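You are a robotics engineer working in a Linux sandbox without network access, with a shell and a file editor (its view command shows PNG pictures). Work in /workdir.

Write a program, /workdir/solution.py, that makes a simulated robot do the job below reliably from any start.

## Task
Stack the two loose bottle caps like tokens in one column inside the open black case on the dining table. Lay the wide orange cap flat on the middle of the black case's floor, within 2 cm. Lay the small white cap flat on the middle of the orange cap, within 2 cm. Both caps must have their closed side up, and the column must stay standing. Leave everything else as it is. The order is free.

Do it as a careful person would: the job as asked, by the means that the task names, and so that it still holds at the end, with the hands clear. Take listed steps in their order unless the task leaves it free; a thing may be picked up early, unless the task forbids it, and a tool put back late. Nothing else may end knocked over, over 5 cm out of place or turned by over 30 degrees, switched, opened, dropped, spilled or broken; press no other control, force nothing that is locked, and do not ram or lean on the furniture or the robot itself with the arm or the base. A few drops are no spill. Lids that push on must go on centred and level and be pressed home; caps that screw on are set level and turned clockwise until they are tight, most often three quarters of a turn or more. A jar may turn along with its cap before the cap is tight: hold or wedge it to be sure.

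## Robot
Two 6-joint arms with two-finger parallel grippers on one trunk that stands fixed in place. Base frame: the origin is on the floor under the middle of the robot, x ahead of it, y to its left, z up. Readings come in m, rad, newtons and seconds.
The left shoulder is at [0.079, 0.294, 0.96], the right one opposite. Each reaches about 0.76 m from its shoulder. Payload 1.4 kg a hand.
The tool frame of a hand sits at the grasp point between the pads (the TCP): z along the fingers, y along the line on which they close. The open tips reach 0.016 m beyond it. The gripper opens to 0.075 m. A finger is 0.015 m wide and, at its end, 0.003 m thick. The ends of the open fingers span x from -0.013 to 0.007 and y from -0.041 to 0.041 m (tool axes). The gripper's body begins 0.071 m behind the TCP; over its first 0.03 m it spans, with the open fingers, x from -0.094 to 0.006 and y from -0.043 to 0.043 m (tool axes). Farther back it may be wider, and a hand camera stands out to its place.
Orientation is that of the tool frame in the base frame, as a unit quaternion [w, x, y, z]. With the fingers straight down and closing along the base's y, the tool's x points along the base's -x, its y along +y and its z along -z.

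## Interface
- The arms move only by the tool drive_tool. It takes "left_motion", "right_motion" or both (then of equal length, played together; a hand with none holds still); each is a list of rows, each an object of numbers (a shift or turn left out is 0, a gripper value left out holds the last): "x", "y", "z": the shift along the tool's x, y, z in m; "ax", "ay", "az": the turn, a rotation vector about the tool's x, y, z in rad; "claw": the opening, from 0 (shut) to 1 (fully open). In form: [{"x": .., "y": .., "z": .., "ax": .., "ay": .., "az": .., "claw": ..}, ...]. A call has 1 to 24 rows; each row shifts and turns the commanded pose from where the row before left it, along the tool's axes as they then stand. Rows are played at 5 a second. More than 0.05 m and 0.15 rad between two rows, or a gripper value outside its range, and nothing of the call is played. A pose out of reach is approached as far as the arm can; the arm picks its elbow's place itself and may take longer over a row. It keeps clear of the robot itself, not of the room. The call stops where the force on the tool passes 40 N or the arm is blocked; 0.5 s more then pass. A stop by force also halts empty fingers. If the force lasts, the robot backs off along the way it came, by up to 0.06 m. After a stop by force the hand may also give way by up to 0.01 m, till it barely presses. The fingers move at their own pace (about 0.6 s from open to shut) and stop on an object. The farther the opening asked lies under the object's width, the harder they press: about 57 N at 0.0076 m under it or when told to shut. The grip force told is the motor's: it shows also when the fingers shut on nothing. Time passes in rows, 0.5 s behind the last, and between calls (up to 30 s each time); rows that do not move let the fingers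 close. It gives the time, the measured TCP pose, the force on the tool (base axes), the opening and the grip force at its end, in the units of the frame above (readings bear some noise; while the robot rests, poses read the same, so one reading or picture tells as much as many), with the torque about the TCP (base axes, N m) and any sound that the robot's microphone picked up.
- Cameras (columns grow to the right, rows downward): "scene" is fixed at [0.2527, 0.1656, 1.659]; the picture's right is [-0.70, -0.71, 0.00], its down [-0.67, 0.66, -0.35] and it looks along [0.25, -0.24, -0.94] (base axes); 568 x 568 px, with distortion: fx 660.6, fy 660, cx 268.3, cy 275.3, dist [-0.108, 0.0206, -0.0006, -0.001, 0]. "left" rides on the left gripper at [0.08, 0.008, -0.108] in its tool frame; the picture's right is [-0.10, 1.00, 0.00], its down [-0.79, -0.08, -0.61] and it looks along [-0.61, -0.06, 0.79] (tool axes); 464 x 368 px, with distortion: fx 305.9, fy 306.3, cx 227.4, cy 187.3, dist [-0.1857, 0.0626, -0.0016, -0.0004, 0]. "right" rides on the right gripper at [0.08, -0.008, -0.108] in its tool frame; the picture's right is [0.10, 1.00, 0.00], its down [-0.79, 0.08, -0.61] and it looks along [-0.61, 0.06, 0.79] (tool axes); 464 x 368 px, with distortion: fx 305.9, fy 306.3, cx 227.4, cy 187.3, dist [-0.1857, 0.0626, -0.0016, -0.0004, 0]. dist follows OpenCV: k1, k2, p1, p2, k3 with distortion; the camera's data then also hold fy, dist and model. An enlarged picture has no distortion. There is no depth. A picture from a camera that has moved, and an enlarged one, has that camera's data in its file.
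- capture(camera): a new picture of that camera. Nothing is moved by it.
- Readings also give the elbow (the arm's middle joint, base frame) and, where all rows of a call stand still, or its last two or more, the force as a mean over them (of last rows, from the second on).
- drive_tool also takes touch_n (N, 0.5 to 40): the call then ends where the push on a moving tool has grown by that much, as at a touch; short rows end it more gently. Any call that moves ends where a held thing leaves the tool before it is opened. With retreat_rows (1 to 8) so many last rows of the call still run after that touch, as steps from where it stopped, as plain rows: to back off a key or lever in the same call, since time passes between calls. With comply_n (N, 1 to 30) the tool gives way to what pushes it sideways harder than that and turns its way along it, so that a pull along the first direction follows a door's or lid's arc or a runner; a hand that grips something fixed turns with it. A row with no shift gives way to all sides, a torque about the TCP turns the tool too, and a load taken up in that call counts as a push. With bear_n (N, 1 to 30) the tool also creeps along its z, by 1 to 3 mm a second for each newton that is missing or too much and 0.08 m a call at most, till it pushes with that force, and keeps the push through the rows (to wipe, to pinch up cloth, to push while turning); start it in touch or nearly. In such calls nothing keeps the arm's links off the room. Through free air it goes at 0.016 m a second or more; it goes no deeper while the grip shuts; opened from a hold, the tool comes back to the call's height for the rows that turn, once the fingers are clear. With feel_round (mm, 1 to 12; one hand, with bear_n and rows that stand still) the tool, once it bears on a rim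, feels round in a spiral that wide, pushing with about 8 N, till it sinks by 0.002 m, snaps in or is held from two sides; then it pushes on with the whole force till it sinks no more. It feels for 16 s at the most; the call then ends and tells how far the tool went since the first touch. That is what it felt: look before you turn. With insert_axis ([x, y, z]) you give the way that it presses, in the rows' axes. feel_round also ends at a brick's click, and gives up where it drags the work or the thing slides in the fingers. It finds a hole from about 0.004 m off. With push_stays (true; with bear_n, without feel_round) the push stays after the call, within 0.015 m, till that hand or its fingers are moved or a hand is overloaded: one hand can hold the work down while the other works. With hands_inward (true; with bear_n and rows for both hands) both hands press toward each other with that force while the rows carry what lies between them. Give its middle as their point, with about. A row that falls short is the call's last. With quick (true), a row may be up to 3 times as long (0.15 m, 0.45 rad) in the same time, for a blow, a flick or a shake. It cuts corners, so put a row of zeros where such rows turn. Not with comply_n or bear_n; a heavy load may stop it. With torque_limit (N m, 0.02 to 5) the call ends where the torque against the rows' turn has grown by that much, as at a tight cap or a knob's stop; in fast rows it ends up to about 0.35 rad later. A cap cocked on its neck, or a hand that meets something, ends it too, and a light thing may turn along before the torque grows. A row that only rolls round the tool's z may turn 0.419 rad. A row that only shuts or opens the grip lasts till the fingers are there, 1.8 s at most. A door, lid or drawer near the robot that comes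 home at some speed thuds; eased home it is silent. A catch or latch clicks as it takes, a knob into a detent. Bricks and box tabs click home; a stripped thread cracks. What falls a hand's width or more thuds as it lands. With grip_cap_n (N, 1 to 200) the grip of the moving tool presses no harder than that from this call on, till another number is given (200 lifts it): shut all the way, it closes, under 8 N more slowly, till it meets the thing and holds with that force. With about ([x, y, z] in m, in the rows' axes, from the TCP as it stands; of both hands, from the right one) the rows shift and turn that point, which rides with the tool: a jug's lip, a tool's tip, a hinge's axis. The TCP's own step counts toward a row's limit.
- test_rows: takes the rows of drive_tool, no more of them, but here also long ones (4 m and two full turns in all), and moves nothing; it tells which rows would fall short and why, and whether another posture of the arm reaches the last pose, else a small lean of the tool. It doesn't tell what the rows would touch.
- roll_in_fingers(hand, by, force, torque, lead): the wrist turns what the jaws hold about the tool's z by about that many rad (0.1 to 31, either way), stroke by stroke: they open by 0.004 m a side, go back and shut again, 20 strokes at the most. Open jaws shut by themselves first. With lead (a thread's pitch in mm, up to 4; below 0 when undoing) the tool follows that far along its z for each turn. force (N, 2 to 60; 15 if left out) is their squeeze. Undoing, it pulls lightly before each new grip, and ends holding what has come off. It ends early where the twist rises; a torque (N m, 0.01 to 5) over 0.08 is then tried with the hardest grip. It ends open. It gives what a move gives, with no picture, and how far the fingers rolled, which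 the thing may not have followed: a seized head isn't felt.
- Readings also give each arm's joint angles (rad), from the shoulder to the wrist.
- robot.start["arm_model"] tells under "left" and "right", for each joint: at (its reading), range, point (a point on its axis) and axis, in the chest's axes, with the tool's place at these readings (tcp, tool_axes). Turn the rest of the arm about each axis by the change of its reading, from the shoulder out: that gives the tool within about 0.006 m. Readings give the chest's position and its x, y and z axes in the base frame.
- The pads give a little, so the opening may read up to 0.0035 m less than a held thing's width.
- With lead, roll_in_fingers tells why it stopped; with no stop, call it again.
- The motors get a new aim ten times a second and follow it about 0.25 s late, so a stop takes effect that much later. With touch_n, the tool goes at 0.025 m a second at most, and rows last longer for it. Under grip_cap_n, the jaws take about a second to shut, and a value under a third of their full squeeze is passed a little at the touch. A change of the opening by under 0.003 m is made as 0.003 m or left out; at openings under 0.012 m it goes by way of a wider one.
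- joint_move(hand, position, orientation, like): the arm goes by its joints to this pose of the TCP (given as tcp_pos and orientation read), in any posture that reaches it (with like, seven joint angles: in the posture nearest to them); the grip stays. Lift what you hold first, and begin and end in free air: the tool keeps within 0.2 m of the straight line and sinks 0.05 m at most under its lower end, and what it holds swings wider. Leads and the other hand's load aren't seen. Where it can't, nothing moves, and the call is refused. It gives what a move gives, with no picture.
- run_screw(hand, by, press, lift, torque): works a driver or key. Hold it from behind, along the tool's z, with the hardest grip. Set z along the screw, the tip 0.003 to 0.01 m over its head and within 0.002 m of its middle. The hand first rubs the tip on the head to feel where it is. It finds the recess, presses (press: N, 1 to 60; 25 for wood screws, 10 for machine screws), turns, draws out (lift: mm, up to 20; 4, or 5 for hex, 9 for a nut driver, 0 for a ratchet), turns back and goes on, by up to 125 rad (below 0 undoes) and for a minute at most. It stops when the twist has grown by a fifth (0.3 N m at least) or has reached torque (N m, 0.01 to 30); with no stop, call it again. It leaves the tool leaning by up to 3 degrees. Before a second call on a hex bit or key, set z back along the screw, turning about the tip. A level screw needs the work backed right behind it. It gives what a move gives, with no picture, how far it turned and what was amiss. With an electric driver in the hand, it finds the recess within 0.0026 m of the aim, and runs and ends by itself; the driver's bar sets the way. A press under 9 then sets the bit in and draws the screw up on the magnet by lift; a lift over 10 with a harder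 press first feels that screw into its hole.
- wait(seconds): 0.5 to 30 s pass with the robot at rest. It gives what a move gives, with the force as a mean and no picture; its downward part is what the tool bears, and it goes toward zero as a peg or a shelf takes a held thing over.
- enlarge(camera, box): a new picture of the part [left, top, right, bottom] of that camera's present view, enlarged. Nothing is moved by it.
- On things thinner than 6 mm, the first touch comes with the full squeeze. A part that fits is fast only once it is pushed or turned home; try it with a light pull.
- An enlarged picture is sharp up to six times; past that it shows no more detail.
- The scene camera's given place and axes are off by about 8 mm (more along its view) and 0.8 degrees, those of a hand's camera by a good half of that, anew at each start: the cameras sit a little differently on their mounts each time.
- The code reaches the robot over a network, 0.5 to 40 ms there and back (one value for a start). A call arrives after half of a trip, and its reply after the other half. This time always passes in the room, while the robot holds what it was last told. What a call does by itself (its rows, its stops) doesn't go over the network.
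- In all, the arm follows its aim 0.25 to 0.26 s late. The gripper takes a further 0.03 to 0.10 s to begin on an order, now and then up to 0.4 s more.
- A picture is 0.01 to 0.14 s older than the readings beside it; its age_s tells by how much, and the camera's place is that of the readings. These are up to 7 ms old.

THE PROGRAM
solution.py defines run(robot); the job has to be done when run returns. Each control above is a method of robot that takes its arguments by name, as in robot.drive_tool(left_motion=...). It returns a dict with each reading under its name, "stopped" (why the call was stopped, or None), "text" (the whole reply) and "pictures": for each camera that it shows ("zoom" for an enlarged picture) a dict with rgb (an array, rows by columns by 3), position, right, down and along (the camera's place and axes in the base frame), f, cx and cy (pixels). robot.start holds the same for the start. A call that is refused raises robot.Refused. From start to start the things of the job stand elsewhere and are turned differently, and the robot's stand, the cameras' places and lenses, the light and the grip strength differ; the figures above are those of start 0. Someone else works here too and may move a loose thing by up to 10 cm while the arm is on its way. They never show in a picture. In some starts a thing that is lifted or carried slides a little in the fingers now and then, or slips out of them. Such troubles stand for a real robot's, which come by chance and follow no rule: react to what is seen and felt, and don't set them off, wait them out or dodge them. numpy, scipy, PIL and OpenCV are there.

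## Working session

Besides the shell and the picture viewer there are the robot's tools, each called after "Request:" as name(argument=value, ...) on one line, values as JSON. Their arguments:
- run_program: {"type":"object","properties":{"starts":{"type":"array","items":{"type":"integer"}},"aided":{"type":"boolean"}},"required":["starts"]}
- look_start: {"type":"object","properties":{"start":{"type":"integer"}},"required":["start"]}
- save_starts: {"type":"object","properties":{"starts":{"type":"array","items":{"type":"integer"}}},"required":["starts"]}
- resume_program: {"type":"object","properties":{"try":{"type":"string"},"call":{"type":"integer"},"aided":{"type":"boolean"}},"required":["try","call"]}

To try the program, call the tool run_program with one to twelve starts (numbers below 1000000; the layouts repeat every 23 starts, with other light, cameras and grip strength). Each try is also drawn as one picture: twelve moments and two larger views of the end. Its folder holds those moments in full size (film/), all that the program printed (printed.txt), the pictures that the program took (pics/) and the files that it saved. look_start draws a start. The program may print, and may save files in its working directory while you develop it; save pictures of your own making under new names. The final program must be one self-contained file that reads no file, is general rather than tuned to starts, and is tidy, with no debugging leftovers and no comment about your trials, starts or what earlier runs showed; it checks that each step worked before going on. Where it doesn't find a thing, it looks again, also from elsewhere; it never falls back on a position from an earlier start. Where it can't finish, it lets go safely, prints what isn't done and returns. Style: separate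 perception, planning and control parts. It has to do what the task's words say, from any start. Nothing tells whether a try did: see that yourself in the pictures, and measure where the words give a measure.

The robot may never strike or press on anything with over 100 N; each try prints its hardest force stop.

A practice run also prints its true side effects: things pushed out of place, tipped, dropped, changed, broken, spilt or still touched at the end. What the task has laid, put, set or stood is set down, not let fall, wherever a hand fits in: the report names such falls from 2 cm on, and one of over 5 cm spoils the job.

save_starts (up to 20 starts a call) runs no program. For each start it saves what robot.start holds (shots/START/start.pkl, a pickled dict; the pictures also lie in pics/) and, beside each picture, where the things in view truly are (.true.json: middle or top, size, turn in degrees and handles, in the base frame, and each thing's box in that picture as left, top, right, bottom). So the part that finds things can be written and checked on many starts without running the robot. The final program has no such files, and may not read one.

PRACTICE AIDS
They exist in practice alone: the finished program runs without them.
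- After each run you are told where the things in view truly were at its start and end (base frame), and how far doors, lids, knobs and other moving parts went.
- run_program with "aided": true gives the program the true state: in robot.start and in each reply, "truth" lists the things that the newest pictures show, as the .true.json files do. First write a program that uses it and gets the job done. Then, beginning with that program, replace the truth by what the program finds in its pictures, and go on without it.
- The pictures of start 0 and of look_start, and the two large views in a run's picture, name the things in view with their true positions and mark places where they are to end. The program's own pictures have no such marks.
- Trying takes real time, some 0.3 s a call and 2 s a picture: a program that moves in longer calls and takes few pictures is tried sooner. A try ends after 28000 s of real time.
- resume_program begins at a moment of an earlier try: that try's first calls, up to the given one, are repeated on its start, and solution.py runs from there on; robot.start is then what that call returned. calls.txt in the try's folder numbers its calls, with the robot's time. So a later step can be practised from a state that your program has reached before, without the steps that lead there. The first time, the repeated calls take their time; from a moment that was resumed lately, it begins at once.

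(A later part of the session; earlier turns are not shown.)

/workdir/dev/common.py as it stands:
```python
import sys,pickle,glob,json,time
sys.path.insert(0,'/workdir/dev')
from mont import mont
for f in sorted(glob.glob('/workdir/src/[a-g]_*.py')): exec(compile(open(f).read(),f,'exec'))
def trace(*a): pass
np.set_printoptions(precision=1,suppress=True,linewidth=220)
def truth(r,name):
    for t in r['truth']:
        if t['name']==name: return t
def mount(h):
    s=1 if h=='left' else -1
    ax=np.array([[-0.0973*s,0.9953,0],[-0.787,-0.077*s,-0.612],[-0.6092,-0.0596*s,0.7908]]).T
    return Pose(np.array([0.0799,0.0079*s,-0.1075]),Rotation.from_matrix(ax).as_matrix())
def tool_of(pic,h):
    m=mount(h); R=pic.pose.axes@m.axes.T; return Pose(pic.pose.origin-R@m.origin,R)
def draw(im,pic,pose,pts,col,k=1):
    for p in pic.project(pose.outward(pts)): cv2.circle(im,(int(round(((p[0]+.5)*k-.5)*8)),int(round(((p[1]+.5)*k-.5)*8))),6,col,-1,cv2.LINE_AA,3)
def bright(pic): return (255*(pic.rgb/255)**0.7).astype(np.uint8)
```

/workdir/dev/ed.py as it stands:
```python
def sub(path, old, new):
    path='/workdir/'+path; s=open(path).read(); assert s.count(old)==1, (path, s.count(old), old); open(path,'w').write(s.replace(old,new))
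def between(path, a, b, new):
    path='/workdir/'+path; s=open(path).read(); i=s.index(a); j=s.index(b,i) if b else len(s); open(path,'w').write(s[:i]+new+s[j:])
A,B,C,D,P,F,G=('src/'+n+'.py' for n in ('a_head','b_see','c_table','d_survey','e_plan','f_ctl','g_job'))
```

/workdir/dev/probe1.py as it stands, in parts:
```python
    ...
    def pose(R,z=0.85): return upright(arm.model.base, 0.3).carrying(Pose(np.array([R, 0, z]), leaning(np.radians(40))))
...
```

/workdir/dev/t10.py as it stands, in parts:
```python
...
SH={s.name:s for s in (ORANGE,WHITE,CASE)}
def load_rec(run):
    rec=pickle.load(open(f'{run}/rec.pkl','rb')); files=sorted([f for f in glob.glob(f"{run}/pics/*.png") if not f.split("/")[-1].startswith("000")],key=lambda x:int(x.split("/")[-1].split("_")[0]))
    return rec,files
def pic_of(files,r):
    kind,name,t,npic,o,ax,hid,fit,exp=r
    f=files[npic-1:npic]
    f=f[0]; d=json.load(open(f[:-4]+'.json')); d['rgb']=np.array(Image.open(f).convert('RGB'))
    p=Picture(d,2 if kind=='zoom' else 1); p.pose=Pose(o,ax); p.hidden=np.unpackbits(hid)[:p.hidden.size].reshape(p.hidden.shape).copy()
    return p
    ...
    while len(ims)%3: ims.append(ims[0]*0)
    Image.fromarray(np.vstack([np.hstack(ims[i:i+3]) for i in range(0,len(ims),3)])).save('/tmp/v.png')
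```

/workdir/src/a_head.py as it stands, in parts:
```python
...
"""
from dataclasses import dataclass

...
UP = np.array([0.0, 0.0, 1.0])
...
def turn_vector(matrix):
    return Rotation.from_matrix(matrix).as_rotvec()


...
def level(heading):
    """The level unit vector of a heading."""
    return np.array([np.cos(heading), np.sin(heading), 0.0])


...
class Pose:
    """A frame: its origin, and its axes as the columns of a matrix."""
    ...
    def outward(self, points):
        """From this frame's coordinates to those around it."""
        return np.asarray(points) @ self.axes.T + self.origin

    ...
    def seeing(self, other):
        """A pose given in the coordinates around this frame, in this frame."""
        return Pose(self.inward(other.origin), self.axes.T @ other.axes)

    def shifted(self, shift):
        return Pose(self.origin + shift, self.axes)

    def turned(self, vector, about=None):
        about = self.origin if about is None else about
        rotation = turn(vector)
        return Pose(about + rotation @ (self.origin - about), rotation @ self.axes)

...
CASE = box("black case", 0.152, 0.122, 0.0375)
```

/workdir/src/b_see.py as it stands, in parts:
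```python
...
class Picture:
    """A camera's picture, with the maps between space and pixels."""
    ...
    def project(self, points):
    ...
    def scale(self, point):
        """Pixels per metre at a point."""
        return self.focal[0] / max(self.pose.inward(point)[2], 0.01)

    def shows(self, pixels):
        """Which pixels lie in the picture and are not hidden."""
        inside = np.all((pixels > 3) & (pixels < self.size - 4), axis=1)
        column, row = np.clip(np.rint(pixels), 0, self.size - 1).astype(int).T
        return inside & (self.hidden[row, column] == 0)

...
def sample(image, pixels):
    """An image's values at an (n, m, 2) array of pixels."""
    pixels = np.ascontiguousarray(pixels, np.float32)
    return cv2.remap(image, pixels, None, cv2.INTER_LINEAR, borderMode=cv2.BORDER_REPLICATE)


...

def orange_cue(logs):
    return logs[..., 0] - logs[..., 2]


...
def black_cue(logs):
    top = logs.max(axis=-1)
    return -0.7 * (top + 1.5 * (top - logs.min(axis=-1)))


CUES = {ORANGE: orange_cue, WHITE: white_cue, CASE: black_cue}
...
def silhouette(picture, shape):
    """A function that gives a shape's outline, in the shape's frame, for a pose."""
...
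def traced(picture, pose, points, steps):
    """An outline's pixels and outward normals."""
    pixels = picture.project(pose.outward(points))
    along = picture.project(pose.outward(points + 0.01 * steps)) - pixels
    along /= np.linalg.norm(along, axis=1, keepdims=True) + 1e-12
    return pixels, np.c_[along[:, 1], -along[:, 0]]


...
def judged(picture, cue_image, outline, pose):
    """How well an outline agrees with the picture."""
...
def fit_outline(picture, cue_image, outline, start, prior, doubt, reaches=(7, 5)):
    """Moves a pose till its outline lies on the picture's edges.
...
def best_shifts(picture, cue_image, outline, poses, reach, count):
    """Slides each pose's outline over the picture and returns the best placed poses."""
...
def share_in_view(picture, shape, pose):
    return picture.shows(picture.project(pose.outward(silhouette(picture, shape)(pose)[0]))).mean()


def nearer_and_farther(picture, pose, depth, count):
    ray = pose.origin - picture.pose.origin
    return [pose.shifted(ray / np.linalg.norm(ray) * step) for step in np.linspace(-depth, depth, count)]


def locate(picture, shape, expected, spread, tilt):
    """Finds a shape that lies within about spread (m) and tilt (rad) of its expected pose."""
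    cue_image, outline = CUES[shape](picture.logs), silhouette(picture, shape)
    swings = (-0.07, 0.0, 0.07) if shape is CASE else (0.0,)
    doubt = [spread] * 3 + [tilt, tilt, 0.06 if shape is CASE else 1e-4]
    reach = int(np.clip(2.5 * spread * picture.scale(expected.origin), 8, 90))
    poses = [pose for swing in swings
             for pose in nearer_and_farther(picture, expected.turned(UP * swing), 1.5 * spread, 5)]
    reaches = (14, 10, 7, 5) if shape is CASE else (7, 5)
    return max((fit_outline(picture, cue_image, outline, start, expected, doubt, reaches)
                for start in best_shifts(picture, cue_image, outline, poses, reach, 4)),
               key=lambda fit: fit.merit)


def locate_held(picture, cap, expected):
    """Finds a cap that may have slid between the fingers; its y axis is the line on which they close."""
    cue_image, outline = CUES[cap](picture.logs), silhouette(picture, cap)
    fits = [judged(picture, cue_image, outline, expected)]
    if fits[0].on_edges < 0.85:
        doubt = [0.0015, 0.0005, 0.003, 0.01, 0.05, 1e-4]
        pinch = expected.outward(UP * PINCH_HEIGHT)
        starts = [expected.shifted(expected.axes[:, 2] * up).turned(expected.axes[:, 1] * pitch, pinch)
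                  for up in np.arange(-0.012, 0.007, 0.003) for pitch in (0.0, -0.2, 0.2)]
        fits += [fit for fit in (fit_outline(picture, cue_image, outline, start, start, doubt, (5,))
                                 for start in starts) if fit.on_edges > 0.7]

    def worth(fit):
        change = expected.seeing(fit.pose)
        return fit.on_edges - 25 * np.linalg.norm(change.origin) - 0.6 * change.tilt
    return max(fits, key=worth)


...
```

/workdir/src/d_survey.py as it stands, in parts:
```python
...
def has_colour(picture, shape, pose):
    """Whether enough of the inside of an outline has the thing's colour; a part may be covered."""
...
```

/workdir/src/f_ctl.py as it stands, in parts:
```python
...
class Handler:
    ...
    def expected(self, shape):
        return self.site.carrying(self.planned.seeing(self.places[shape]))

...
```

```bash
cd /workdir && grep -E 'zoom black|PLAN|stale' runs/017_start5023/out.txt | cut -c1-170; cat dev/t7.py; grep -B3 -A3 'not where' runs/017_start5013/out.txt | head -3 >/dev/null; grep -E 'find|PLAN' runs/017_start5013/out.txt | sed -n 7,16p | cut -c1-170
```

```text
[   8.1] zoom black case sup 0.97 vis 1.00 d [622.7 -89.7 725.9] [ 0.  -0.  41.2] at [622.7 -89.7 725.9] tilt 0.0
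>>> The stale: black case [47. 31.  0.]
[   8.1] PLAN orange cap black case right lean 40 take -15 (0.9, gap 0.075) put 37 (2.4) h 0.820 cost 4.4 [651.8 -61.3 764. ]
[  62.8] zoom black case sup 0.96 vis 1.00 d [622.8 -89.6 725.7] [ 0.  -0.  41.2] at [622.8 -89.6 725.7] tilt 0.0
[  62.8] PLAN orange cap black case right lean 31 take -0 (0.4, gap 0.075) put 21 (0.5) h 0.820 cost 0.9 [605.2 -92.3 764. ]
[ 110.2] zoom black case sup 0.97 vis 1.00 d [622.5 -88.  725.6] [-0.  -0.  41.3] at [622.5 -88.  725.6] tilt 0.0
>>> The stale: white cap [-28. -26.   0.]
[ 110.2] PLAN white cap orange cap right lean 34 take 17 (1.1, gap 0.059) put 21 (0.0) h 0.820 cost 1.1 [604.7 -90.1 784. ]
[ 158.1] zoom black case sup 0.97 vis 1.00 d [622.5 -88.  725.4] [-0.  -0.  41.3] at [622.5 -88.  725.4] tilt 0.0
exec(open('/workdir/dev/common.py').read())
NM={ORANGE:'detergent bottle cap',WHITE:'lotion bottle cap',CASE:'storage case'}
hd=lambda s: np.degrees(np.arctan2(s.site.axes[1,0],s.site.axes[0,0]))
for n in range(23):
    r=pickle.load(open(f'shots/{n}/start.pkl','rb')); tr={'truth':json.load(open(glob.glob(f'shots/{n}/pics/*scene*.true.json')[0]))['things']}
    pic=Picture(r['pictures']['scene']); models={s:ArmModel(r['arm_model'][s],np.array(r['chest position'])) for s in ('left','right')}
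    places=settled({sh:candidates(pic,sh,1e-4)[0].pose for sh in (CASE,ORANGE,WHITE)},pic.pose.origin); table=TableMap(pic)
    for it in range(5):
        mv=next_move(places)
        if mv is None: break
        t0=time.time()
        try: p=Planner(models,table,places,mv[0],[]).transfer(*mv[1:])
        except Setback as e: print(n,e); break
        m=models[p.side]
        print(f'{n:2d} {p.cap.name[0]}>{(p.onto.name if p.onto else "table")[0]} {p.side:5s} lean {np.degrees(p.lean):.0f} take R{level_distance(p.take.site.origin,m.base):.3f} sw{hd(p.take)-np.degrees(m.bearing(p.take.site.origin)):4.0f} c{p.take.cost:4.1f} g{p.take.gap:.3f} put R{level_distance(p.put.site.origin,m.base):.3f} sw{hd(p.put)-np.degrees(m.bearing(p.put.site.origin)):4.0f} c{p.put.cost:4.1f} h{p.height:.3f} tot {p.cost:.1f} {time.time()-t0:.1f}s')
        places[p.cap]=upright(p.put.site.origin)
[  67.0] PLAN white cap orange cap left lean 43 take 12 (0.1, gap 0.059) put -18 (1.4) h 0.851 cost 3.8 [600.6 -53.9 784. ]
[  82.8] find white cap sup 1.00 vis 1.00 d [  3.9 -25.7   1.8] [ 0.2  0.3 -0. ] at [381.6 258.  761.8] tilt 0.3
[  85.8] find white cap sup 1.00 vis 1.00 d [-2.8 -0.6  1.9] [-0.1  0.2 -0. ] at [378.8 257.4 763.7] tilt 0.5
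[  88.5] find white cap sup 0.81 vis 1.00 d [-1.2  1.3 -0.2] [ 0.1 -0.1  0. ] at [377.7 258.7 763.5] tilt 0.4
[ 100.7] find black case sup 0.72 vis 0.56 d [  1.  -24.1 -43.3] [-0.8  0.9 -1.4] at [625.3 -49.5 720.2] tilt 1.2
[ 103.8] find orange cap sup 0.09 vis 0.62 d [8.4 4.6 6.8] [-0.1  0.  -0. ] at [632.4 -43.4 731.1] tilt 1.2
[ 137.1] PLAN white cap orange cap left lean 28 take -3 (0.0, gap 0.059) put -31 (0.0) h 0.820 cost 0.0 [533.2  18.3 784. ]
[ 144.3] find white cap sup 0.99 vis 1.00 d [  4.1 -26.3   1.9] [ 0.2  0.2 -0. ] at [388.9 255.5 761.9] tilt 0.3
[ 147.3] find white cap sup 1.00 vis 1.00 d [-0.9  0.4 -0.8] [0.1 0.2 0. ] at [388.  255.9 761.2] tilt 0.5
[ 149.8] find white cap sup 0.99 vis 1.00 d [-1.6  1.4  0.3] [ 0.1 -0.1  0. ] at [386.4 257.3 761.5] tilt 0.5
```

View /workdir/runs/017_start5023/film.png

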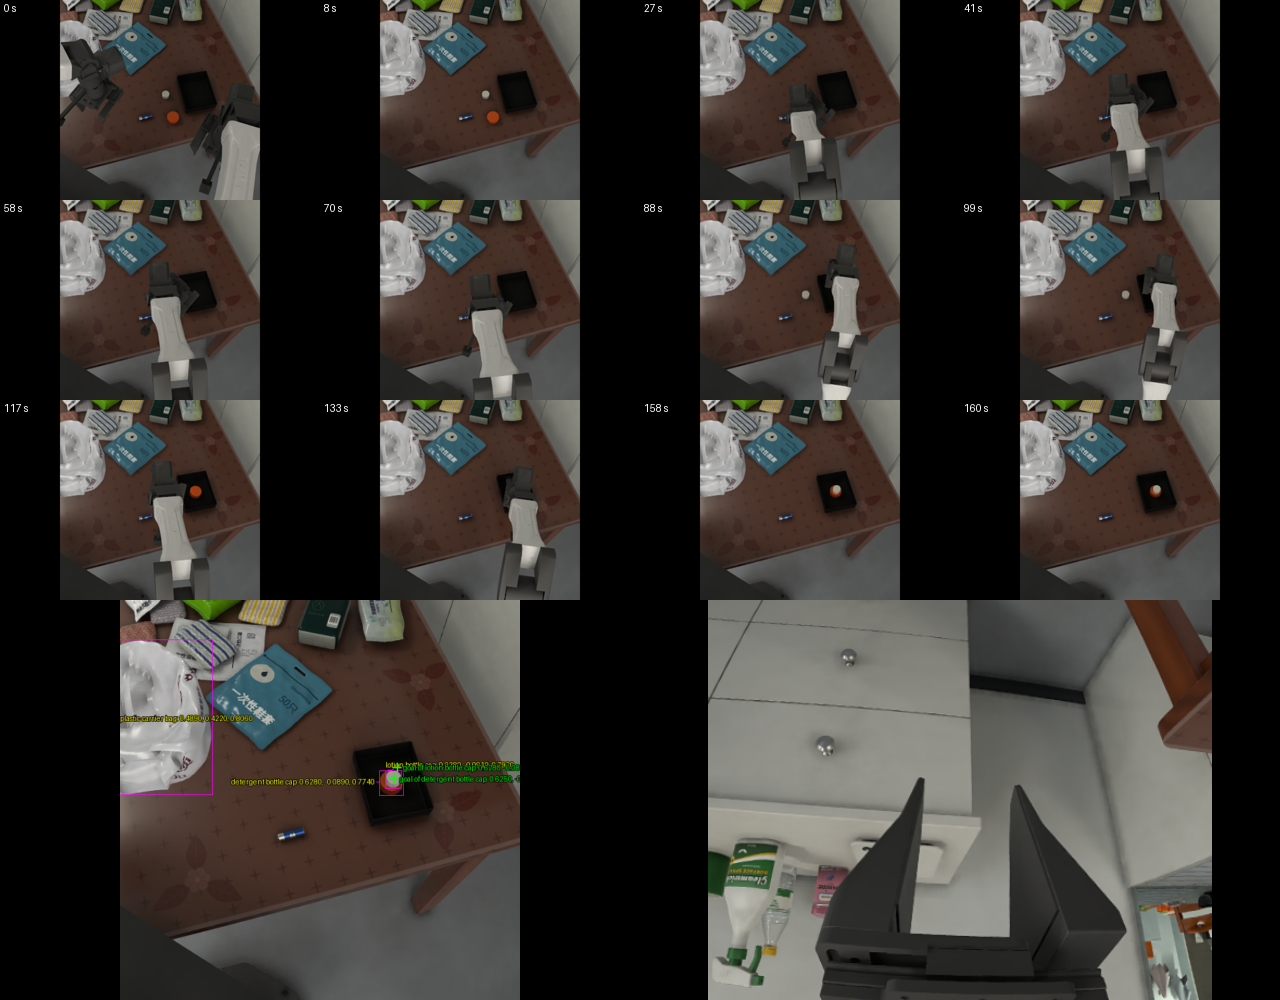

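```bash
cd /workdir && cat > dev/t15.py <<'E'
__name__='x'
exec(open('/workdir/dev/t10.py').read())
import multiprocessing as mp
cv2.setNumThreads(1)
jobs=[]
for run in sorted(glob.glob('runs/012_*')+glob.glob('runs/016_*')+glob.glob('runs/015_*')+glob.glob('runs/011_*')):
    rec,files=load_rec(run); prev=None; lastfind=None
    for r in rec:
        if r[0]=='zoom': lastfind=None; n=0
        if r[0]=='find':
            first = lastfind!=r[1] and (lastfind is None or r[1]=='black case')
            if first: jobs.append((run,files,r))
            lastfind=r[1]
def work(j):
    run,files,r=j; p=pic_of(files,r); sh=SH[r[1]]; true=Pose(*r[7]); exp=Pose(*r[8]); rng=np.random.default_rng(int(r[2]*10)); out=[]
    for k in range(5):
        d=level(rng.uniform(0,7))*rng.uniform(.025,.10)*(k>0)
        e=exp.shifted(d)
        if share_in_view(p,sh,e)<0.2: continue
        f=locate(p,sh,e,0.02,0.05 if sh is CASE else 0.04)
        out.append((sh.name,k,np.linalg.norm(f.pose.origin-true.origin),f.support,f.visible,(f.pose.origin-e.origin)[2],np.linalg.norm(d),f.on_edges,has_colour(p,sh,f.pose),run[5:]))
    return out
import os
with mp.get_context('fork').Pool(os.cpu_count()) as pool:
    import __main__; __main__.work=work; work.__module__='__main__'
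    res=None
res=[]
from concurrent.futures import ThreadPoolExecutor
with ThreadPoolExecutor(4) as ex:
    for o in ex.map(work,jobs): res+=o
pickle.dump(res,open('/tmp/t15.pkl','wb'))
E
nproc; time python dev/t15.py; cat > /tmp/a.py <<'E'
import pickle,numpy as np
res=pickle.load(open('/tmp/t15.pkl','rb'))
for nm in ('black case','orange cap','white cap'):
    R=[r for r in res if r[0]==nm]; thr=0.7 if nm[0]=='b' else .55
    base=np.array([r[2:8] for r in R if r[1]==0]); print(nm,len(R),'unmoved sup',np.percentile(base[:,1],[0,5,50]).round(2),'dz',(np.percentile(base[:,3],[0,5,50,95,100])*1000).round())
    M=[r for r in R if r[1]>0]; good=[r for r in M if r[2]<0.008 and r[3]>thr]; bad=[r for r in M if r[2]>=0.008 and r[3]>thr and r[4]>.2]
    print('  moved: found',len(good),'false',len(bad),'of',len(M))
    for r in sorted(bad,key=lambda r:-r[3])[:16]: print('     err %.0f sup %.2f vis %.2f dz %.0f d %.0f col %s %s'%(r[2]*1e3,r[3],r[4],r[5]*1e3,r[6]*1e3,r[8],r[9]))
E
python /tmp/a.py
```

```text
2
black case 523 unmoved sup [0.77 0.87 0.98] dz [-20. -11.  -3.  11.  21.]
  moved: found 179 false 37 of 417
     err 70 sup 0.82 vis 0.38 dz -2 d 74 col True 012_start104
     err 14 sup 0.80 vis 0.80 dz -14 d 53 col True 015_start104
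     err 14 sup 0.80 vis 0.80 dz -14 d 57 col True 015_start104
     err 97 sup 0.79 vis 0.64 dz -27 d 94 col True 016_start5002
     err 73 sup 0.79 vis 0.72 dz -27 d 93 col True 016_start5008
     err 70 sup 0.79 vis 0.39 dz -7 d 89 col True 011_start104
     err 15 sup 0.79 vis 0.74 dz -15 d 44 col True 016_start5010
     err 104 sup 0.78 vis 0.72 dz -36 d 81 col True 016_start5001
     err 22 sup 0.78 vis 0.53 dz 4 d 64 col True 011_start101
     err 66 sup 0.78 vis 0.75 dz -12 d 74 col True 012_start123
     err 65 sup 0.78 vis 0.74 dz -21 d 97 col True 012_start117
     err 51 sup 0.77 vis 0.78 dz -23 d 83 col True 016_start5011
     err 93 sup 0.77 vis 0.73 dz -21 d 81 col True 011_start102
     err 20 sup 0.77 vis 0.77 dz -7 d 83 col True 015_start126
     err 68 sup 0.77 vis 0.29 dz -6 d 86 col False 011_start104
     err 72 sup 0.77 vis 0.76 dz -30 d 81 col True 011_start108
orange cap 297 unmoved sup [0.89 0.94 0.99] dz [-11. -11.   2.  16.  17.]
  moved: found 150 false 0 of 236
white cap 261 unmoved sup [0.74 0.93 1.  ] dz [-26. -15.  -2.  12.  30.]
  moved: found 134 false 2 of 206
     err 134 sup 0.67 vis 1.00 dz 62 d 91 col True 015_start120
     err 129 sup 0.55 vis 0.40 dz 33 d 84 col False 015_start116
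real	1m8.566s
user	1m20.550s
sys	0m16.116s
```

```bash
cd /workdir && cat > dev/t16.py <<'E'
__name__='x'
exec(open('/workdir/dev/t10.py').read())
cv2.setNumThreads(1)
jobs=[]
for run in sorted(glob.glob('runs/012_*')+glob.glob('runs/016_*')+glob.glob('runs/015_*')+glob.glob('runs/011_*')):
    rec,files=load_rec(run); lastfind=None
    for r in rec:
        if r[0]=='zoom': lastfind=None
        if r[0]=='find':
            if r[1]=='black case' and lastfind!=r[1]: jobs.append((run,files,r))
            lastfind=r[1]
def work(j):
    run,files,r=j; p=pic_of(files,r); sh=CASE; true=Pose(*r[7]); exp=Pose(*r[8]); rng=np.random.default_rng(int(r[2]*10)); out=[]
    for k in range(7):
        d=level(rng.uniform(0,7))*rng.uniform(.025,.10)*(k>0)
        e=exp.shifted(d).turned(UP*rng.uniform(-.5,.5)*(k>4))
        if share_in_view(p,sh,e)<0.2: continue
        f=locate(p,sh,e,0.02,0.05)
        out.append((run,files,r,k,(e.origin,e.axes),(f.pose.origin,f.pose.axes),f.support,f.visible,np.linalg.norm(f.pose.origin-true.origin)))
    return out
res=[]
from concurrent.futures import ThreadPoolExecutor
with ThreadPoolExecutor(2) as ex:
    for o in ex.map(work,jobs): res+=o
pickle.dump(res,open('/tmp/t16.pkl','wb'))
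bad=sorted([x for x in res if x[8]>0.008 and x[6]>0.7],key=lambda x:-x[6]); ims=[]
for x in bad[:12]:
    p=pic_of(x[1],x[2]); im=np.ascontiguousarray((255*(p.rgb/255)**0.5).astype(np.uint8)); pose=Pose(*x[5])
    pix=p.project(pose.outward(silhouette(p,CASE)(pose)[0]))
    for q in pix[p.shows(pix)]: cv2.circle(im,tuple(int(v) for v in q),1,(0,255,0),-1)
    cv2.putText(im,f'{x[6]:.2f} {x[8]*1e3:.0f} {x[0][-7:]}',(5,360),0,.8,(255,255,0),2); ims.append(cv2.resize(im,None,fx=.75,fy=.75,interpolation=cv2.INTER_AREA))
Image.fromarray(np.vstack([np.hstack(ims[i:i+4]) for i in range(0,len(ims),4)])).save('/tmp/v.png')
E
python dev/t16.py
```

```text
(no output)
```

View /tmp/v.png

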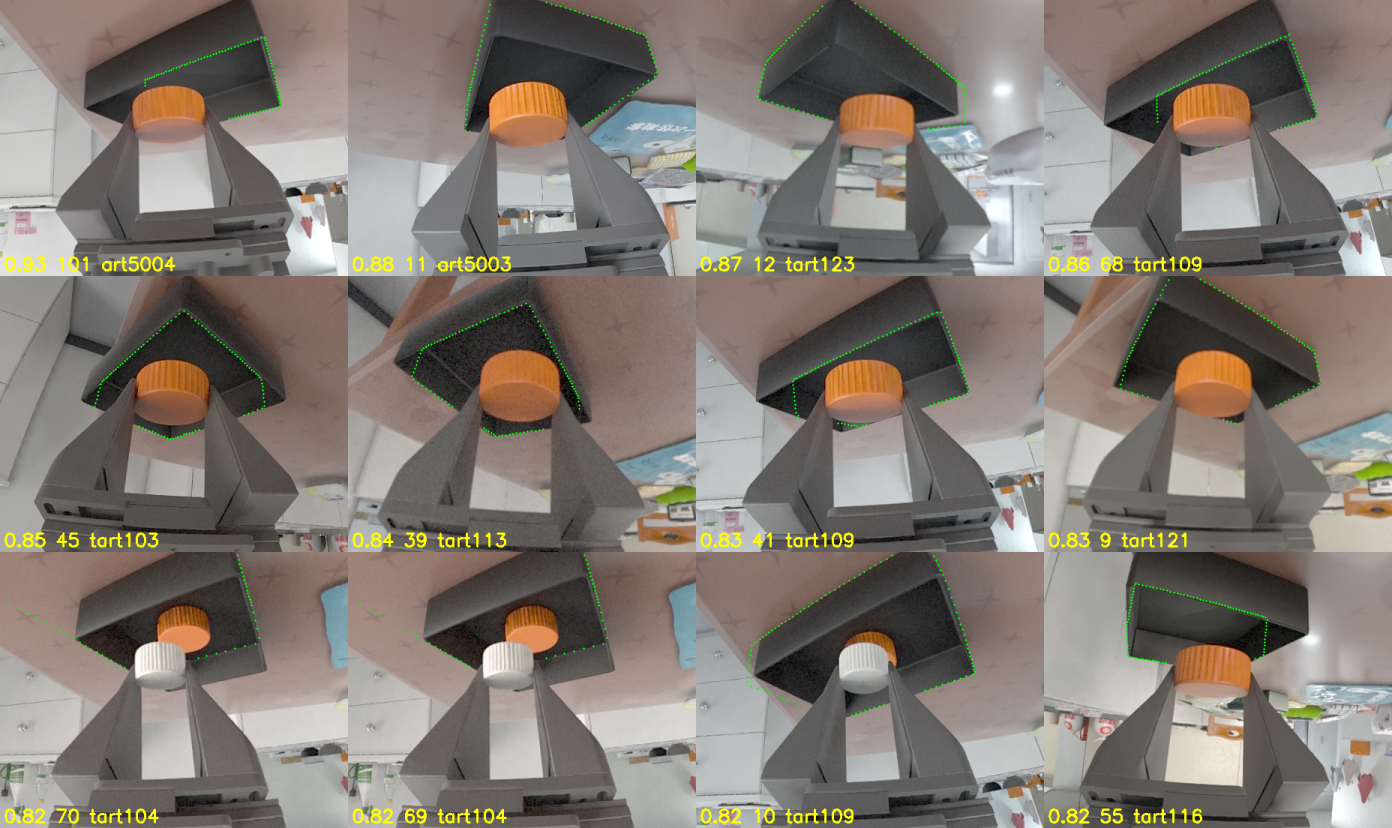

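```bash
cd /workdir && cat > dev/t17.py <<'E'
__name__='x'
exec(open('/workdir/dev/t10.py').read())
res=pickle.load(open('/tmp/t16.pkl','rb'))
def spill(p,pose,f):
    pixels,normals=traced(p,pose,*silhouette(p,CASE)(pose))
    shown=p.shows(pixels)&p.shows(pixels+7*normals)
    if shown.sum()<5: return 1.0
    logs=sample(p.logs,np.stack([pixels-6*normals,pixels+7*normals])[:,shown])
    return f(p,logs[0],logs[1])
def fa(p,i,o):
    ci,co=black_cue(i),black_cue(o); return np.mean(co>(np.percentile(ci,25)+np.percentile(co,25))/2)
def fb(p,i,o):
    return np.mean((o.mean(-1)<p.usual_brightness-0.3)&(o[:,0]-o[:,1]<np.median(i[:,0]-i[:,1])+0.1))
def fc(p,i,o):
    ci,co=black_cue(i),black_cue(o); return np.mean(co>np.percentile(co,25)+0.35)
def fd(p,i,o):
    return np.mean((o.mean(-1)<p.usual_brightness-0.15)&(o[:,0]-o[:,1]<np.median(i[:,0]-i[:,1])+0.13))
T=[];Fa=[]
for x in res:
    if x[3]==0 or (x[8]>0.02 and x[6]>0.7):
        p=pic_of(x[1],x[2]); v=[spill(p,Pose(*x[5]),f) for f in (fa,fb,fc,fd)]+[x[6],x[7],1000*(x[5][0]-x[4][0])[2],1000*np.linalg.norm(x[5][0]-x[4][0])]
        (T if x[3]==0 else Fa).append(v)
np.set_printoptions(precision=2)
T=np.array(T);Fa=np.array(Fa); print(len(T),len(Fa))
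print('true\n',np.percentile(T,[0,5,50,90,95,100],axis=0)); print('false\n',np.percentile(Fa,[0,5,10,25,50,100],axis=0))
print(Fa[np.argsort(Fa[:,1])[:12]])
E
python dev/t17.py
```

```text
106 62
true
 [[  0.     0.     0.     0.     0.77   0.46 -19.7    4.57]
 [  0.     0.     0.     0.     0.87   0.55 -10.71   6.51]
 [  0.     0.     0.     0.     0.98   0.78  -2.86  18.15]
 [  0.01   0.01   0.1    0.05   1.     0.85   7.27  25.78]
 [  0.09   0.01   0.24   0.06   1.     0.86  11.43  30.62]
 [  0.44   0.42   0.47   0.42   1.     0.88  20.7   40.  ]]
false
 [[  0.09   0.09   0.07   0.09   0.7    0.35 -48.44   2.6 ]
 [  0.13   0.12   0.07   0.12   0.71   0.37 -44.36  13.08]
 [  0.15   0.15   0.13   0.15   0.72   0.38 -38.75  18.94]
 [  0.3    0.3    0.3    0.37   0.74   0.71 -29.81  31.81]
 [  0.54   0.62   0.54   0.63   0.76   0.74 -14.71  41.32]
 [  0.75   0.85   0.75   0.88   0.93   0.84  25.93  74.27]]
[[  0.13   0.09   0.35   0.11   0.79   0.39  -6.54  24.23]
 [  0.09   0.09   0.36   0.11   0.76   0.38  -6.76  51.94]
 [  0.09   0.09   0.38   0.09   0.78   0.38  -6.8   13.07]
 [  0.12   0.12   0.56   0.12   0.72   0.62 -39.25  72.13]
 [  0.12   0.12   0.12   0.12   0.71   0.35   9.21  44.79]
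 [  0.14   0.14   0.14   0.14   0.73   0.38   3.37  17.61]
 [  0.7    0.15   0.15   0.15   0.71   0.35  25.93  38.27]
 [  0.21   0.16   0.58   0.19   0.8    0.38  -1.97  23.  ]
 [  0.19   0.16   0.19   0.16   0.73   0.37  -1.95  13.27]
 [  0.21   0.16   0.58   0.21   0.82   0.38  -1.6   34.64]
 [  0.21   0.16   0.58   0.21   0.82   0.37  -2.14   2.6 ]
 [  0.16   0.16   0.16   0.16   0.77   0.77  -6.77  45.86]]
```

```bash
cd /workdir && cat >> dev/t17.py <<'E'
ims=[]; allfits=[]
for run in sorted(glob.glob('runs/012_*')+glob.glob('runs/016_*')+glob.glob('runs/015_*')+glob.glob('runs/011_*')+glob.glob('runs/017_*')):
    rec,files=load_rec(run)
    for r in rec:
        if r[0]=='find' and r[1]=='black case':
            p=pic_of(files,r); pose=Pose(*r[7]); j=judged(p,black_cue(p.logs),silhouette(p,CASE),pose)
            if j.support>0.7: allfits.append((spill(p,pose,fb),j.support,run,files,r))
allfits.sort(key=lambda x:-x[0]); print(len(allfits),[round(x[0],2) for x in allfits[:20]])
for x in allfits[:12]:
    p=pic_of(x[3],x[4]); im=np.ascontiguousarray((255*(p.rgb/255)**0.5).astype(np.uint8)); pose=Pose(*x[4][7])
    pix=p.project(pose.outward(silhouette(p,CASE)(pose)[0]))
    for q in pix[p.shows(pix)]: cv2.circle(im,tuple(int(v) for v in q),1,(0,255,0),-1)
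    cv2.putText(im,f'{x[0]:.2f} {x[1]:.2f} {x[2][5:]} {x[4][2]:.0f}',(5,360),0,.7,(255,255,0),2); ims.append(cv2.resize(im,None,fx=.75,fy=.75,interpolation=cv2.INTER_AREA))
Image.fromarray(np.vstack([np.hstack(ims[i:i+4]) for i in range(0,len(ims),4)])).save('/tmp/v.png')
E
python dev/t17.py | tail -1
```

```text
183 [np.float64(0.42), np.float64(0.3), np.float64(0.04), np.float64(0.04), np.float64(0.04), np.float64(0.03), np.float64(0.02), np.float64(0.02), np.float64(0.02), np.float64(0.02), np.float64(0.01), np.float64(0.01), np.float64(0.01), np.float64(0.01), np.float64(0.01), np.float64(0.01), np.float64(0.01), np.float64(0.0), np.float64(0.0), np.float64(0.0)]
```

View /tmp/v.png

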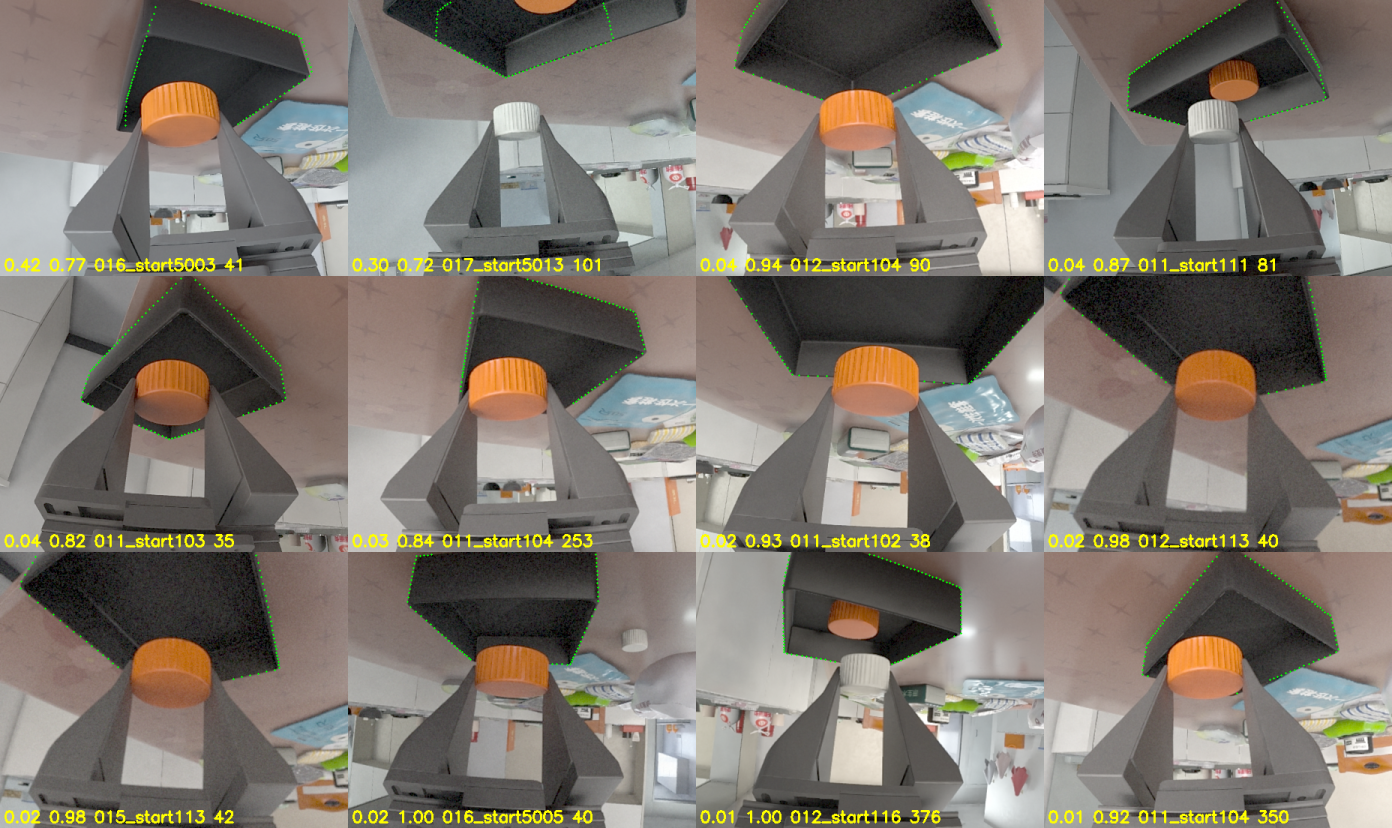

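```bash
cd /workdir && python - <<'E'
exec(open('dev/ed.py').read())
sub(A,'from dataclasses import dataclass','from dataclasses import dataclass, replace')
between(B,'def locate(picture, shape, expected','def locate_held','''def without_spill(picture, outline, fit):
    """Lowers the case's support where its dark grey goes on beyond the outline, as it does at an inner rim."""
    pixels, normals = traced(picture, fit.pose, *outline(fit.pose))
    shown = picture.shows(pixels) & picture.shows(pixels + 7 * normals)
    if not shown.any():
        return fit
    inside, outside = sample(picture.logs, np.stack([pixels - 6 * normals, pixels + 7 * normals])[:, shown])
    dark = outside.mean(axis=1) < picture.usual_brightness - 0.3
    grey = outside[:, 0] - outside[:, 1] < np.median(inside[:, 0] - inside[:, 1]) + 0.1
    return replace(fit, support=fit.support - 1.5 * np.mean(dark & grey))


def locate(picture, shape, expected, spread, tilt):
    """Finds a shape that lies within about spread (m) and tilt (rad) of its expected pose."""
    cue_image, outline = CUES[shape](picture.logs), silhouette(picture, shape)
    swings, reaches, count = ((-0.07, 0.0, 0.07), (14, 10, 7, 5), 7) if shape is CASE else ((0.0,), (7, 5), 4)
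    doubt = [spread] * 3 + [tilt, tilt, 0.06 if shape is CASE else 1e-4]
    reach = int(np.clip(2.5 * spread * picture.scale(expected.origin), 8, 90))
    poses = [pose for swing in swings
             for pose in nearer_and_farther(picture, expected.turned(UP * swing), 1.5 * spread, 5)]
    fits = [fit_outline(picture, cue_image, outline, start, expected, doubt, reaches)
            for start in best_shifts(picture, cue_image, outline, poses, reach, count)]
    return max((without_spill(picture, outline, fit) if shape is CASE else fit for fit in fits),
               key=lambda fit: fit.merit)


''')
E
cat > dev/t18.py <<'E'
__name__='x'
exec(open('/workdir/dev/t10.py').read())
cv2.setNumThreads(1)
res=pickle.load(open('/tmp/t16.pkl','rb'))
def work(x):
    p=pic_of(x[1],x[2]); f=locate(p,CASE,Pose(*x[4]),0.02,0.05)
    return (x[3],f.support,f.visible,np.linalg.norm(f.pose.origin-x[2][7][0]),(f.pose.origin-x[4][0])[2],x[0][5:],x[2][2])
from concurrent.futures import ThreadPoolExecutor
with ThreadPoolExecutor(2) as ex: out=list(ex.map(work,res))
print('unmoved',sorted([(round(o[1],2),round(o[3]*1e3),o[5]) for o in out if o[0]==0])[:6], 'changed',[(round(o[1],2),round(o[3]*1e3),o[5]) for o in out if o[0]==0 and o[3]>0.003])
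M=[o for o in out if o[0]]; print(len(M),'found',sum(o[1]>.7 and o[3]<.008 for o in M))
for o in sorted([o for o in M if o[1]>.7 and o[3]>=.008],key=lambda o:-o[3]): print('  k%d sup %.2f vis %.2f err %.0f dz %.0f %s'%(o[0],o[1],o[2],o[3]*1e3,o[4]*1e3,o[5]))
z=[]
for run in sorted(glob.glob('runs/016_*')+glob.glob('runs/017_*')+glob.glob('runs/012_*')):
    rec,files=load_rec(run); r=[r for r in rec if r[0]=='zoom' and r[1]=='black case'][0]; p=pic_of(files,r)
    sc=[f for f in files if 'scene' in f][0]; d=json.load(open(sc[:-4]+'.json')); d['rgb']=np.array(Image.open(sc).convert('RGB')); p.usual_brightness=Picture(d).usual_brightness
    j=judged(p,black_cue(p.logs),silhouette(p,CASE),Pose(*r[7])); z.append((round(j.support,2),round(without_spill(p,silhouette(p,CASE),j).support,2)))
print('zoom',sorted(z,key=lambda a:a[1])[:8])
E
time python dev/t18.py | sed 's/np.float64//g'
```

```text
unmoved [((0.7), 22, '016_start5003'), ((0.81), 0, '012_start113'), ((0.83), 1, '011_start103'), ((0.83), 1, '011_start108'), ((0.84), 0, '015_start113'), ((0.86), 0, '016_start5010')] changed [((0.7), 22, '016_start5003')]
632 found 232
  k1 sup 0.71 vis 0.43 err 77 dz 22 012_start123
  k2 sup 0.74 vis 0.74 err 16 dz 4 011_start104
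  k6 sup 0.75 vis 0.74 err 16 dz 4 011_start104
  k2 sup 0.70 vis 0.78 err 14 dz 7 016_start5006
  k4 sup 0.79 vis 0.72 err 13 dz 8 012_start104
  k1 sup 0.87 vis 0.75 err 12 dz 9 012_start123
  k1 sup 0.80 vis 0.68 err 11 dz -5 016_start5003
  k4 sup 0.82 vis 0.77 err 10 dz 13 011_start109
zoom [((0.72), (0.72)), ((0.78), (0.78)), ((0.78), (0.78)), ((0.79), (0.79)), ((0.81), (0.81)), ((0.93), (0.93)), ((0.94), (0.94)), ((0.95), (0.95))]
real	1m33.908s
user	1m45.415s
sys	0m11.952s
```

```bash
cd /workdir && cp src/b_see.py /tmp/b_see.bak && python - <<'E'
exec(open('dev/ed.py').read())
between(B,'def orange_cue(logs):','CUES = ','''def orange_cue(picture):
    return picture.logs[..., 0] - picture.logs[..., 2]


def white_cue(picture):
    return 0.5 * (picture.logs[..., 1] - 2.5 * (picture.logs[..., 0] - picture.logs[..., 1]))


def black_cue(picture):
    """High for dark greys; the darkest count little more, so that the case's inner rims stay weak."""
    top = picture.logs.max(axis=-1)
    lightness = top + 1.5 * (top - picture.logs.min(axis=-1)) - (picture.usual_brightness - 0.3)
    return -0.7 * np.maximum(lightness, 0.25 * lightness)


''')
s=open(B).read().replace('CUES[shape](picture.logs)','CUES[shape](picture)').replace('CUES[cap](picture.logs)','CUES[cap](picture)'); open(B,'w').write(s)
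E
grep -n 'CUES\[' src/*.py; sed -i 's/black_cue(p.logs)/black_cue(p)/' dev/t18.py; python dev/t18.py | sed 's/np.float64//g'; cat dev/t13.py
```

```text
src/b_see.py:249:    cue_image, outline = CUES[shape](picture), silhouette(picture, shape)
src/b_see.py:263:    cue_image, outline = CUES[cap](picture), silhouette(picture, cap)
src/b_see.py:281:    cue_image, outline = CUES[shape](picture), silhouette(picture, shape)
unmoved [((0.69), 22, '016_start5003'), ((0.75), 5, '011_start111'), ((0.81), 0, '012_start113'), ((0.82), 0, '016_start5007'), ((0.83), 1, '011_start103'), ((0.83), 1, '011_start108')] changed [((0.75), 5, '011_start111'), ((0.69), 22, '016_start5003')]
632 found 258
  k1 sup 0.71 vis 0.43 err 77 dz 22 012_start123
  k2 sup 0.75 vis 0.44 err 68 dz 14 015_start126
  k1 sup 0.72 vis 0.42 err 20 dz -8 011_start104
  k2 sup 0.76 vis 0.73 err 16 dz 4 011_start104
  k6 sup 0.74 vis 0.74 err 15 dz 3 011_start104
  k1 sup 0.74 vis 0.68 err 13 dz -4 016_start5003
  k4 sup 0.78 vis 0.72 err 13 dz 8 012_start104
  k3 sup 0.75 vis 0.68 err 13 dz -4 016_start5003
  k1 sup 0.87 vis 0.75 err 12 dz 9 012_start123
zoom [((0.72), (0.72)), ((0.78), (0.78)), ((0.78), (0.78)), ((0.79), (0.79)), ((0.81), (0.81)), ((0.93), (0.93)), ((0.94), (0.94)), ((0.95), (0.95))]
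exec(open('/workdir/dev/t10.py').read().split("if __name__")[0])
from multiprocessing import Pool
def one(f):
    d=json.load(open(f[:-4]+'.json')); d['rgb']=np.array(Image.open(f).convert('RGB')); p=Picture(d)
    return f,[[round(float(c.merit),2) for c in candidates(p,s,1e-4)] for s in (CASE,ORANGE,WHITE)]
fs=[]
for run in sum((sorted(glob.glob(g)) for g in sys.argv[1:]),[]):
    x=sorted(glob.glob(run+'/pics/*scene.png'))[1:]; fs+=x[:3]+x[3:][-1:]
with Pool(8) as pool: R=pool.map(one,fs)
print(len(R),'min best',[min(r[1][k][0] if r[1][k] else 0 for r in R) for k in range(3)],'max second',[max((r[1][k][1] if len(r[1][k])>1 else 0) for r in R) for k in range(3)])
for f,r in R:
    if any(not c or c[0]<0.7 for c in r): print(f,r)
ims=[]
for f,r in R:
    if len(r[2])>1 and r[2][1]>0.62 and len(ims)<16:
        d=json.load(open(f[:-4]+'.json')); d['rgb']=np.array(Image.open(f).convert('RGB')); p=Picture(d); c=candidates(p,WHITE,1e-4)[1]
        im=cv2.resize(bright(p),None,fx=3,fy=3,interpolation=cv2.INTER_CUBIC); draw(im,p,c.pose,silhouette(p,WHITE)(c.pose)[0][::3],(0,255,0),3); x,y=(p.project(c.pose.origin)[0]*3).astype(int)
        im=np.pad(im,((100,100),(100,100),(0,0)))[y:y+200,x:x+200].copy(); cv2.putText(im,f'{f.split("start")[1][:3]} {r[2][0]} {r[2][1]}',(2,190),0,.6,(255,255,0),2); ims.append(im); print(f[5:17],c.pose.origin*1000,end=';')
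while len(ims)%8: ims.append(ims[0]*0)
Image.fromarray(np.vstack([np.hstack(ims[i:i+8]) for i in range(0,len(ims),8)])).save('/tmp/v.png')
```

```bash
cd /workdir && cat > /tmp/b.py <<'E'
__name__='x'
exec(open('/workdir/dev/t10.py').read())
res=pickle.load(open('/tmp/t16.pkl','rb')); ims=[]
for x in res:
    if x[3]==0 and (x[0].endswith('5003') or x[0].endswith('011_start111')):
        p=pic_of(x[1],x[2]); e=Pose(*x[4]); f=locate(p,CASE,e,0.02,0.05); d=e.seeing(f.pose)
        print(x[0],f.support,d.origin*1e3,np.degrees(turn_vector(d.axes)))
        im=np.ascontiguousarray((255*(p.rgb/255)**0.5).astype(np.uint8))
        for pose,col in ((f.pose,(0,255,0)),(e,(255,0,0))): draw(im,p,pose,silhouette(p,CASE)(pose)[0],col)
        c=black_cue(p); c=np.clip((c+1.2)*160,0,255).astype(np.uint8)
        ims.append(np.vstack([im[:250],np.dstack([c]*3)[:250]]))
Image.fromarray(np.hstack(ims)).save('/tmp/v.png')
E
python /tmp/b.py; grep -E 'find|PLAN' runs/016_start5003/out.txt | cut -c1-170
```

```text
runs/011_start111 0.941747572815534 [  5.1 -24.7   6.5] [-1.1 -1.3 -3.2]
runs/011_start111 0.7539007092198582 [  5.6 -18.5 -14.3] [ 3.4 -0.9 -2. ]
runs/016_start5003 0.6862512487512488 [  2.  -13.4   6.6] [-0.7  3.6 -0.4]
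runs/016_start5003 0.9313725490196079 [ -1.3 -11.7  -6.8] [-1.1 -2.8  0. ]
[   8.1] PLAN orange cap black case left lean 31 take -47 (0.4, gap 0.075) put -5 (0.6) h 0.820 cost 1.0 [608.6 101.9 764. ]
[  22.9] find orange cap sup 0.94 vis 1.00 d [  0.2   5.1 -11. ] [1.8 2.2 0. ] at [344.1 219.7 749. ] tilt 2.9
[  26.1] find orange cap sup 0.93 vis 1.00 d [3.5 0.2 2.7] [0.8 0.8 0. ] at [347.7 219.8 751.5] tilt 4.0
[  28.7] find orange cap sup 0.82 vis 1.00 d [ 2.2 -1.4  0.3] [0.2 0.1 0. ] at [349.9 218.4 751.6] tilt 4.2
[  30.3] find orange cap sup 0.88 vis 1.00 d [-0.   0.4  0.6] [-0. -0. -0.] at [349.9 218.8 752.2] tilt 4.2
[  40.9] find black case sup 0.77 vis 0.70 d [ -3.6 -24.6 -11.2] [-1.  -3.4 -0.2] at [623.3 122.  743.8] tilt 3.6
[  44.0] find black case sup 0.98 vis 0.39 d [2.1 9.  9.8] [-0.9 -0.3  0.3] at [617.6 114.6 753.5] tilt 4.2
[  65.3] PLAN white cap orange cap left lean 34 take -2 (0.0, gap 0.059) put -20 (0.0) h 0.820 cost 0.0 [606.6 102.5 784. ]
[  71.2] find white cap sup 0.99 vis 1.00 d [ -0.3   7.9 -12.7] [ 0.8  1.2 -0. ] at [415.6 292.5 747.3] tilt 1.5
[  74.0] find white cap sup 0.96 vis 1.00 d [ 4.6 -0.2  1.2] [ 0.5  1.5 -0. ] at [420.2 292.2 748.4] tilt 3.0
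[  76.7] find white cap sup 0.90 vis 1.00 d [ 2.2 -3.3  1.5] [0.1 0.2 0. ] at [422.5 288.9 749.6] tilt 3.2
[  86.5] find black case sup 0.93 vis 0.85 d [ -1.2 -11.7  -6.8] [-1.1 -2.8 -0. ] at [615.2 111.6 748.2] tilt 3.0
[  89.5] find orange cap sup 0.92 vis 1.00 d [0.2 4.6 4.7] [ 0.3  0.3 -0. ] at [613.6 116.5 757.2] tilt 3.4
[  91.9] find orange cap sup 0.80 vis 0.78 d [-1.7 -0.7  1.5] [ 0.  -0.1 -0. ] at [612.  115.7 758.7] tilt 3.3
```

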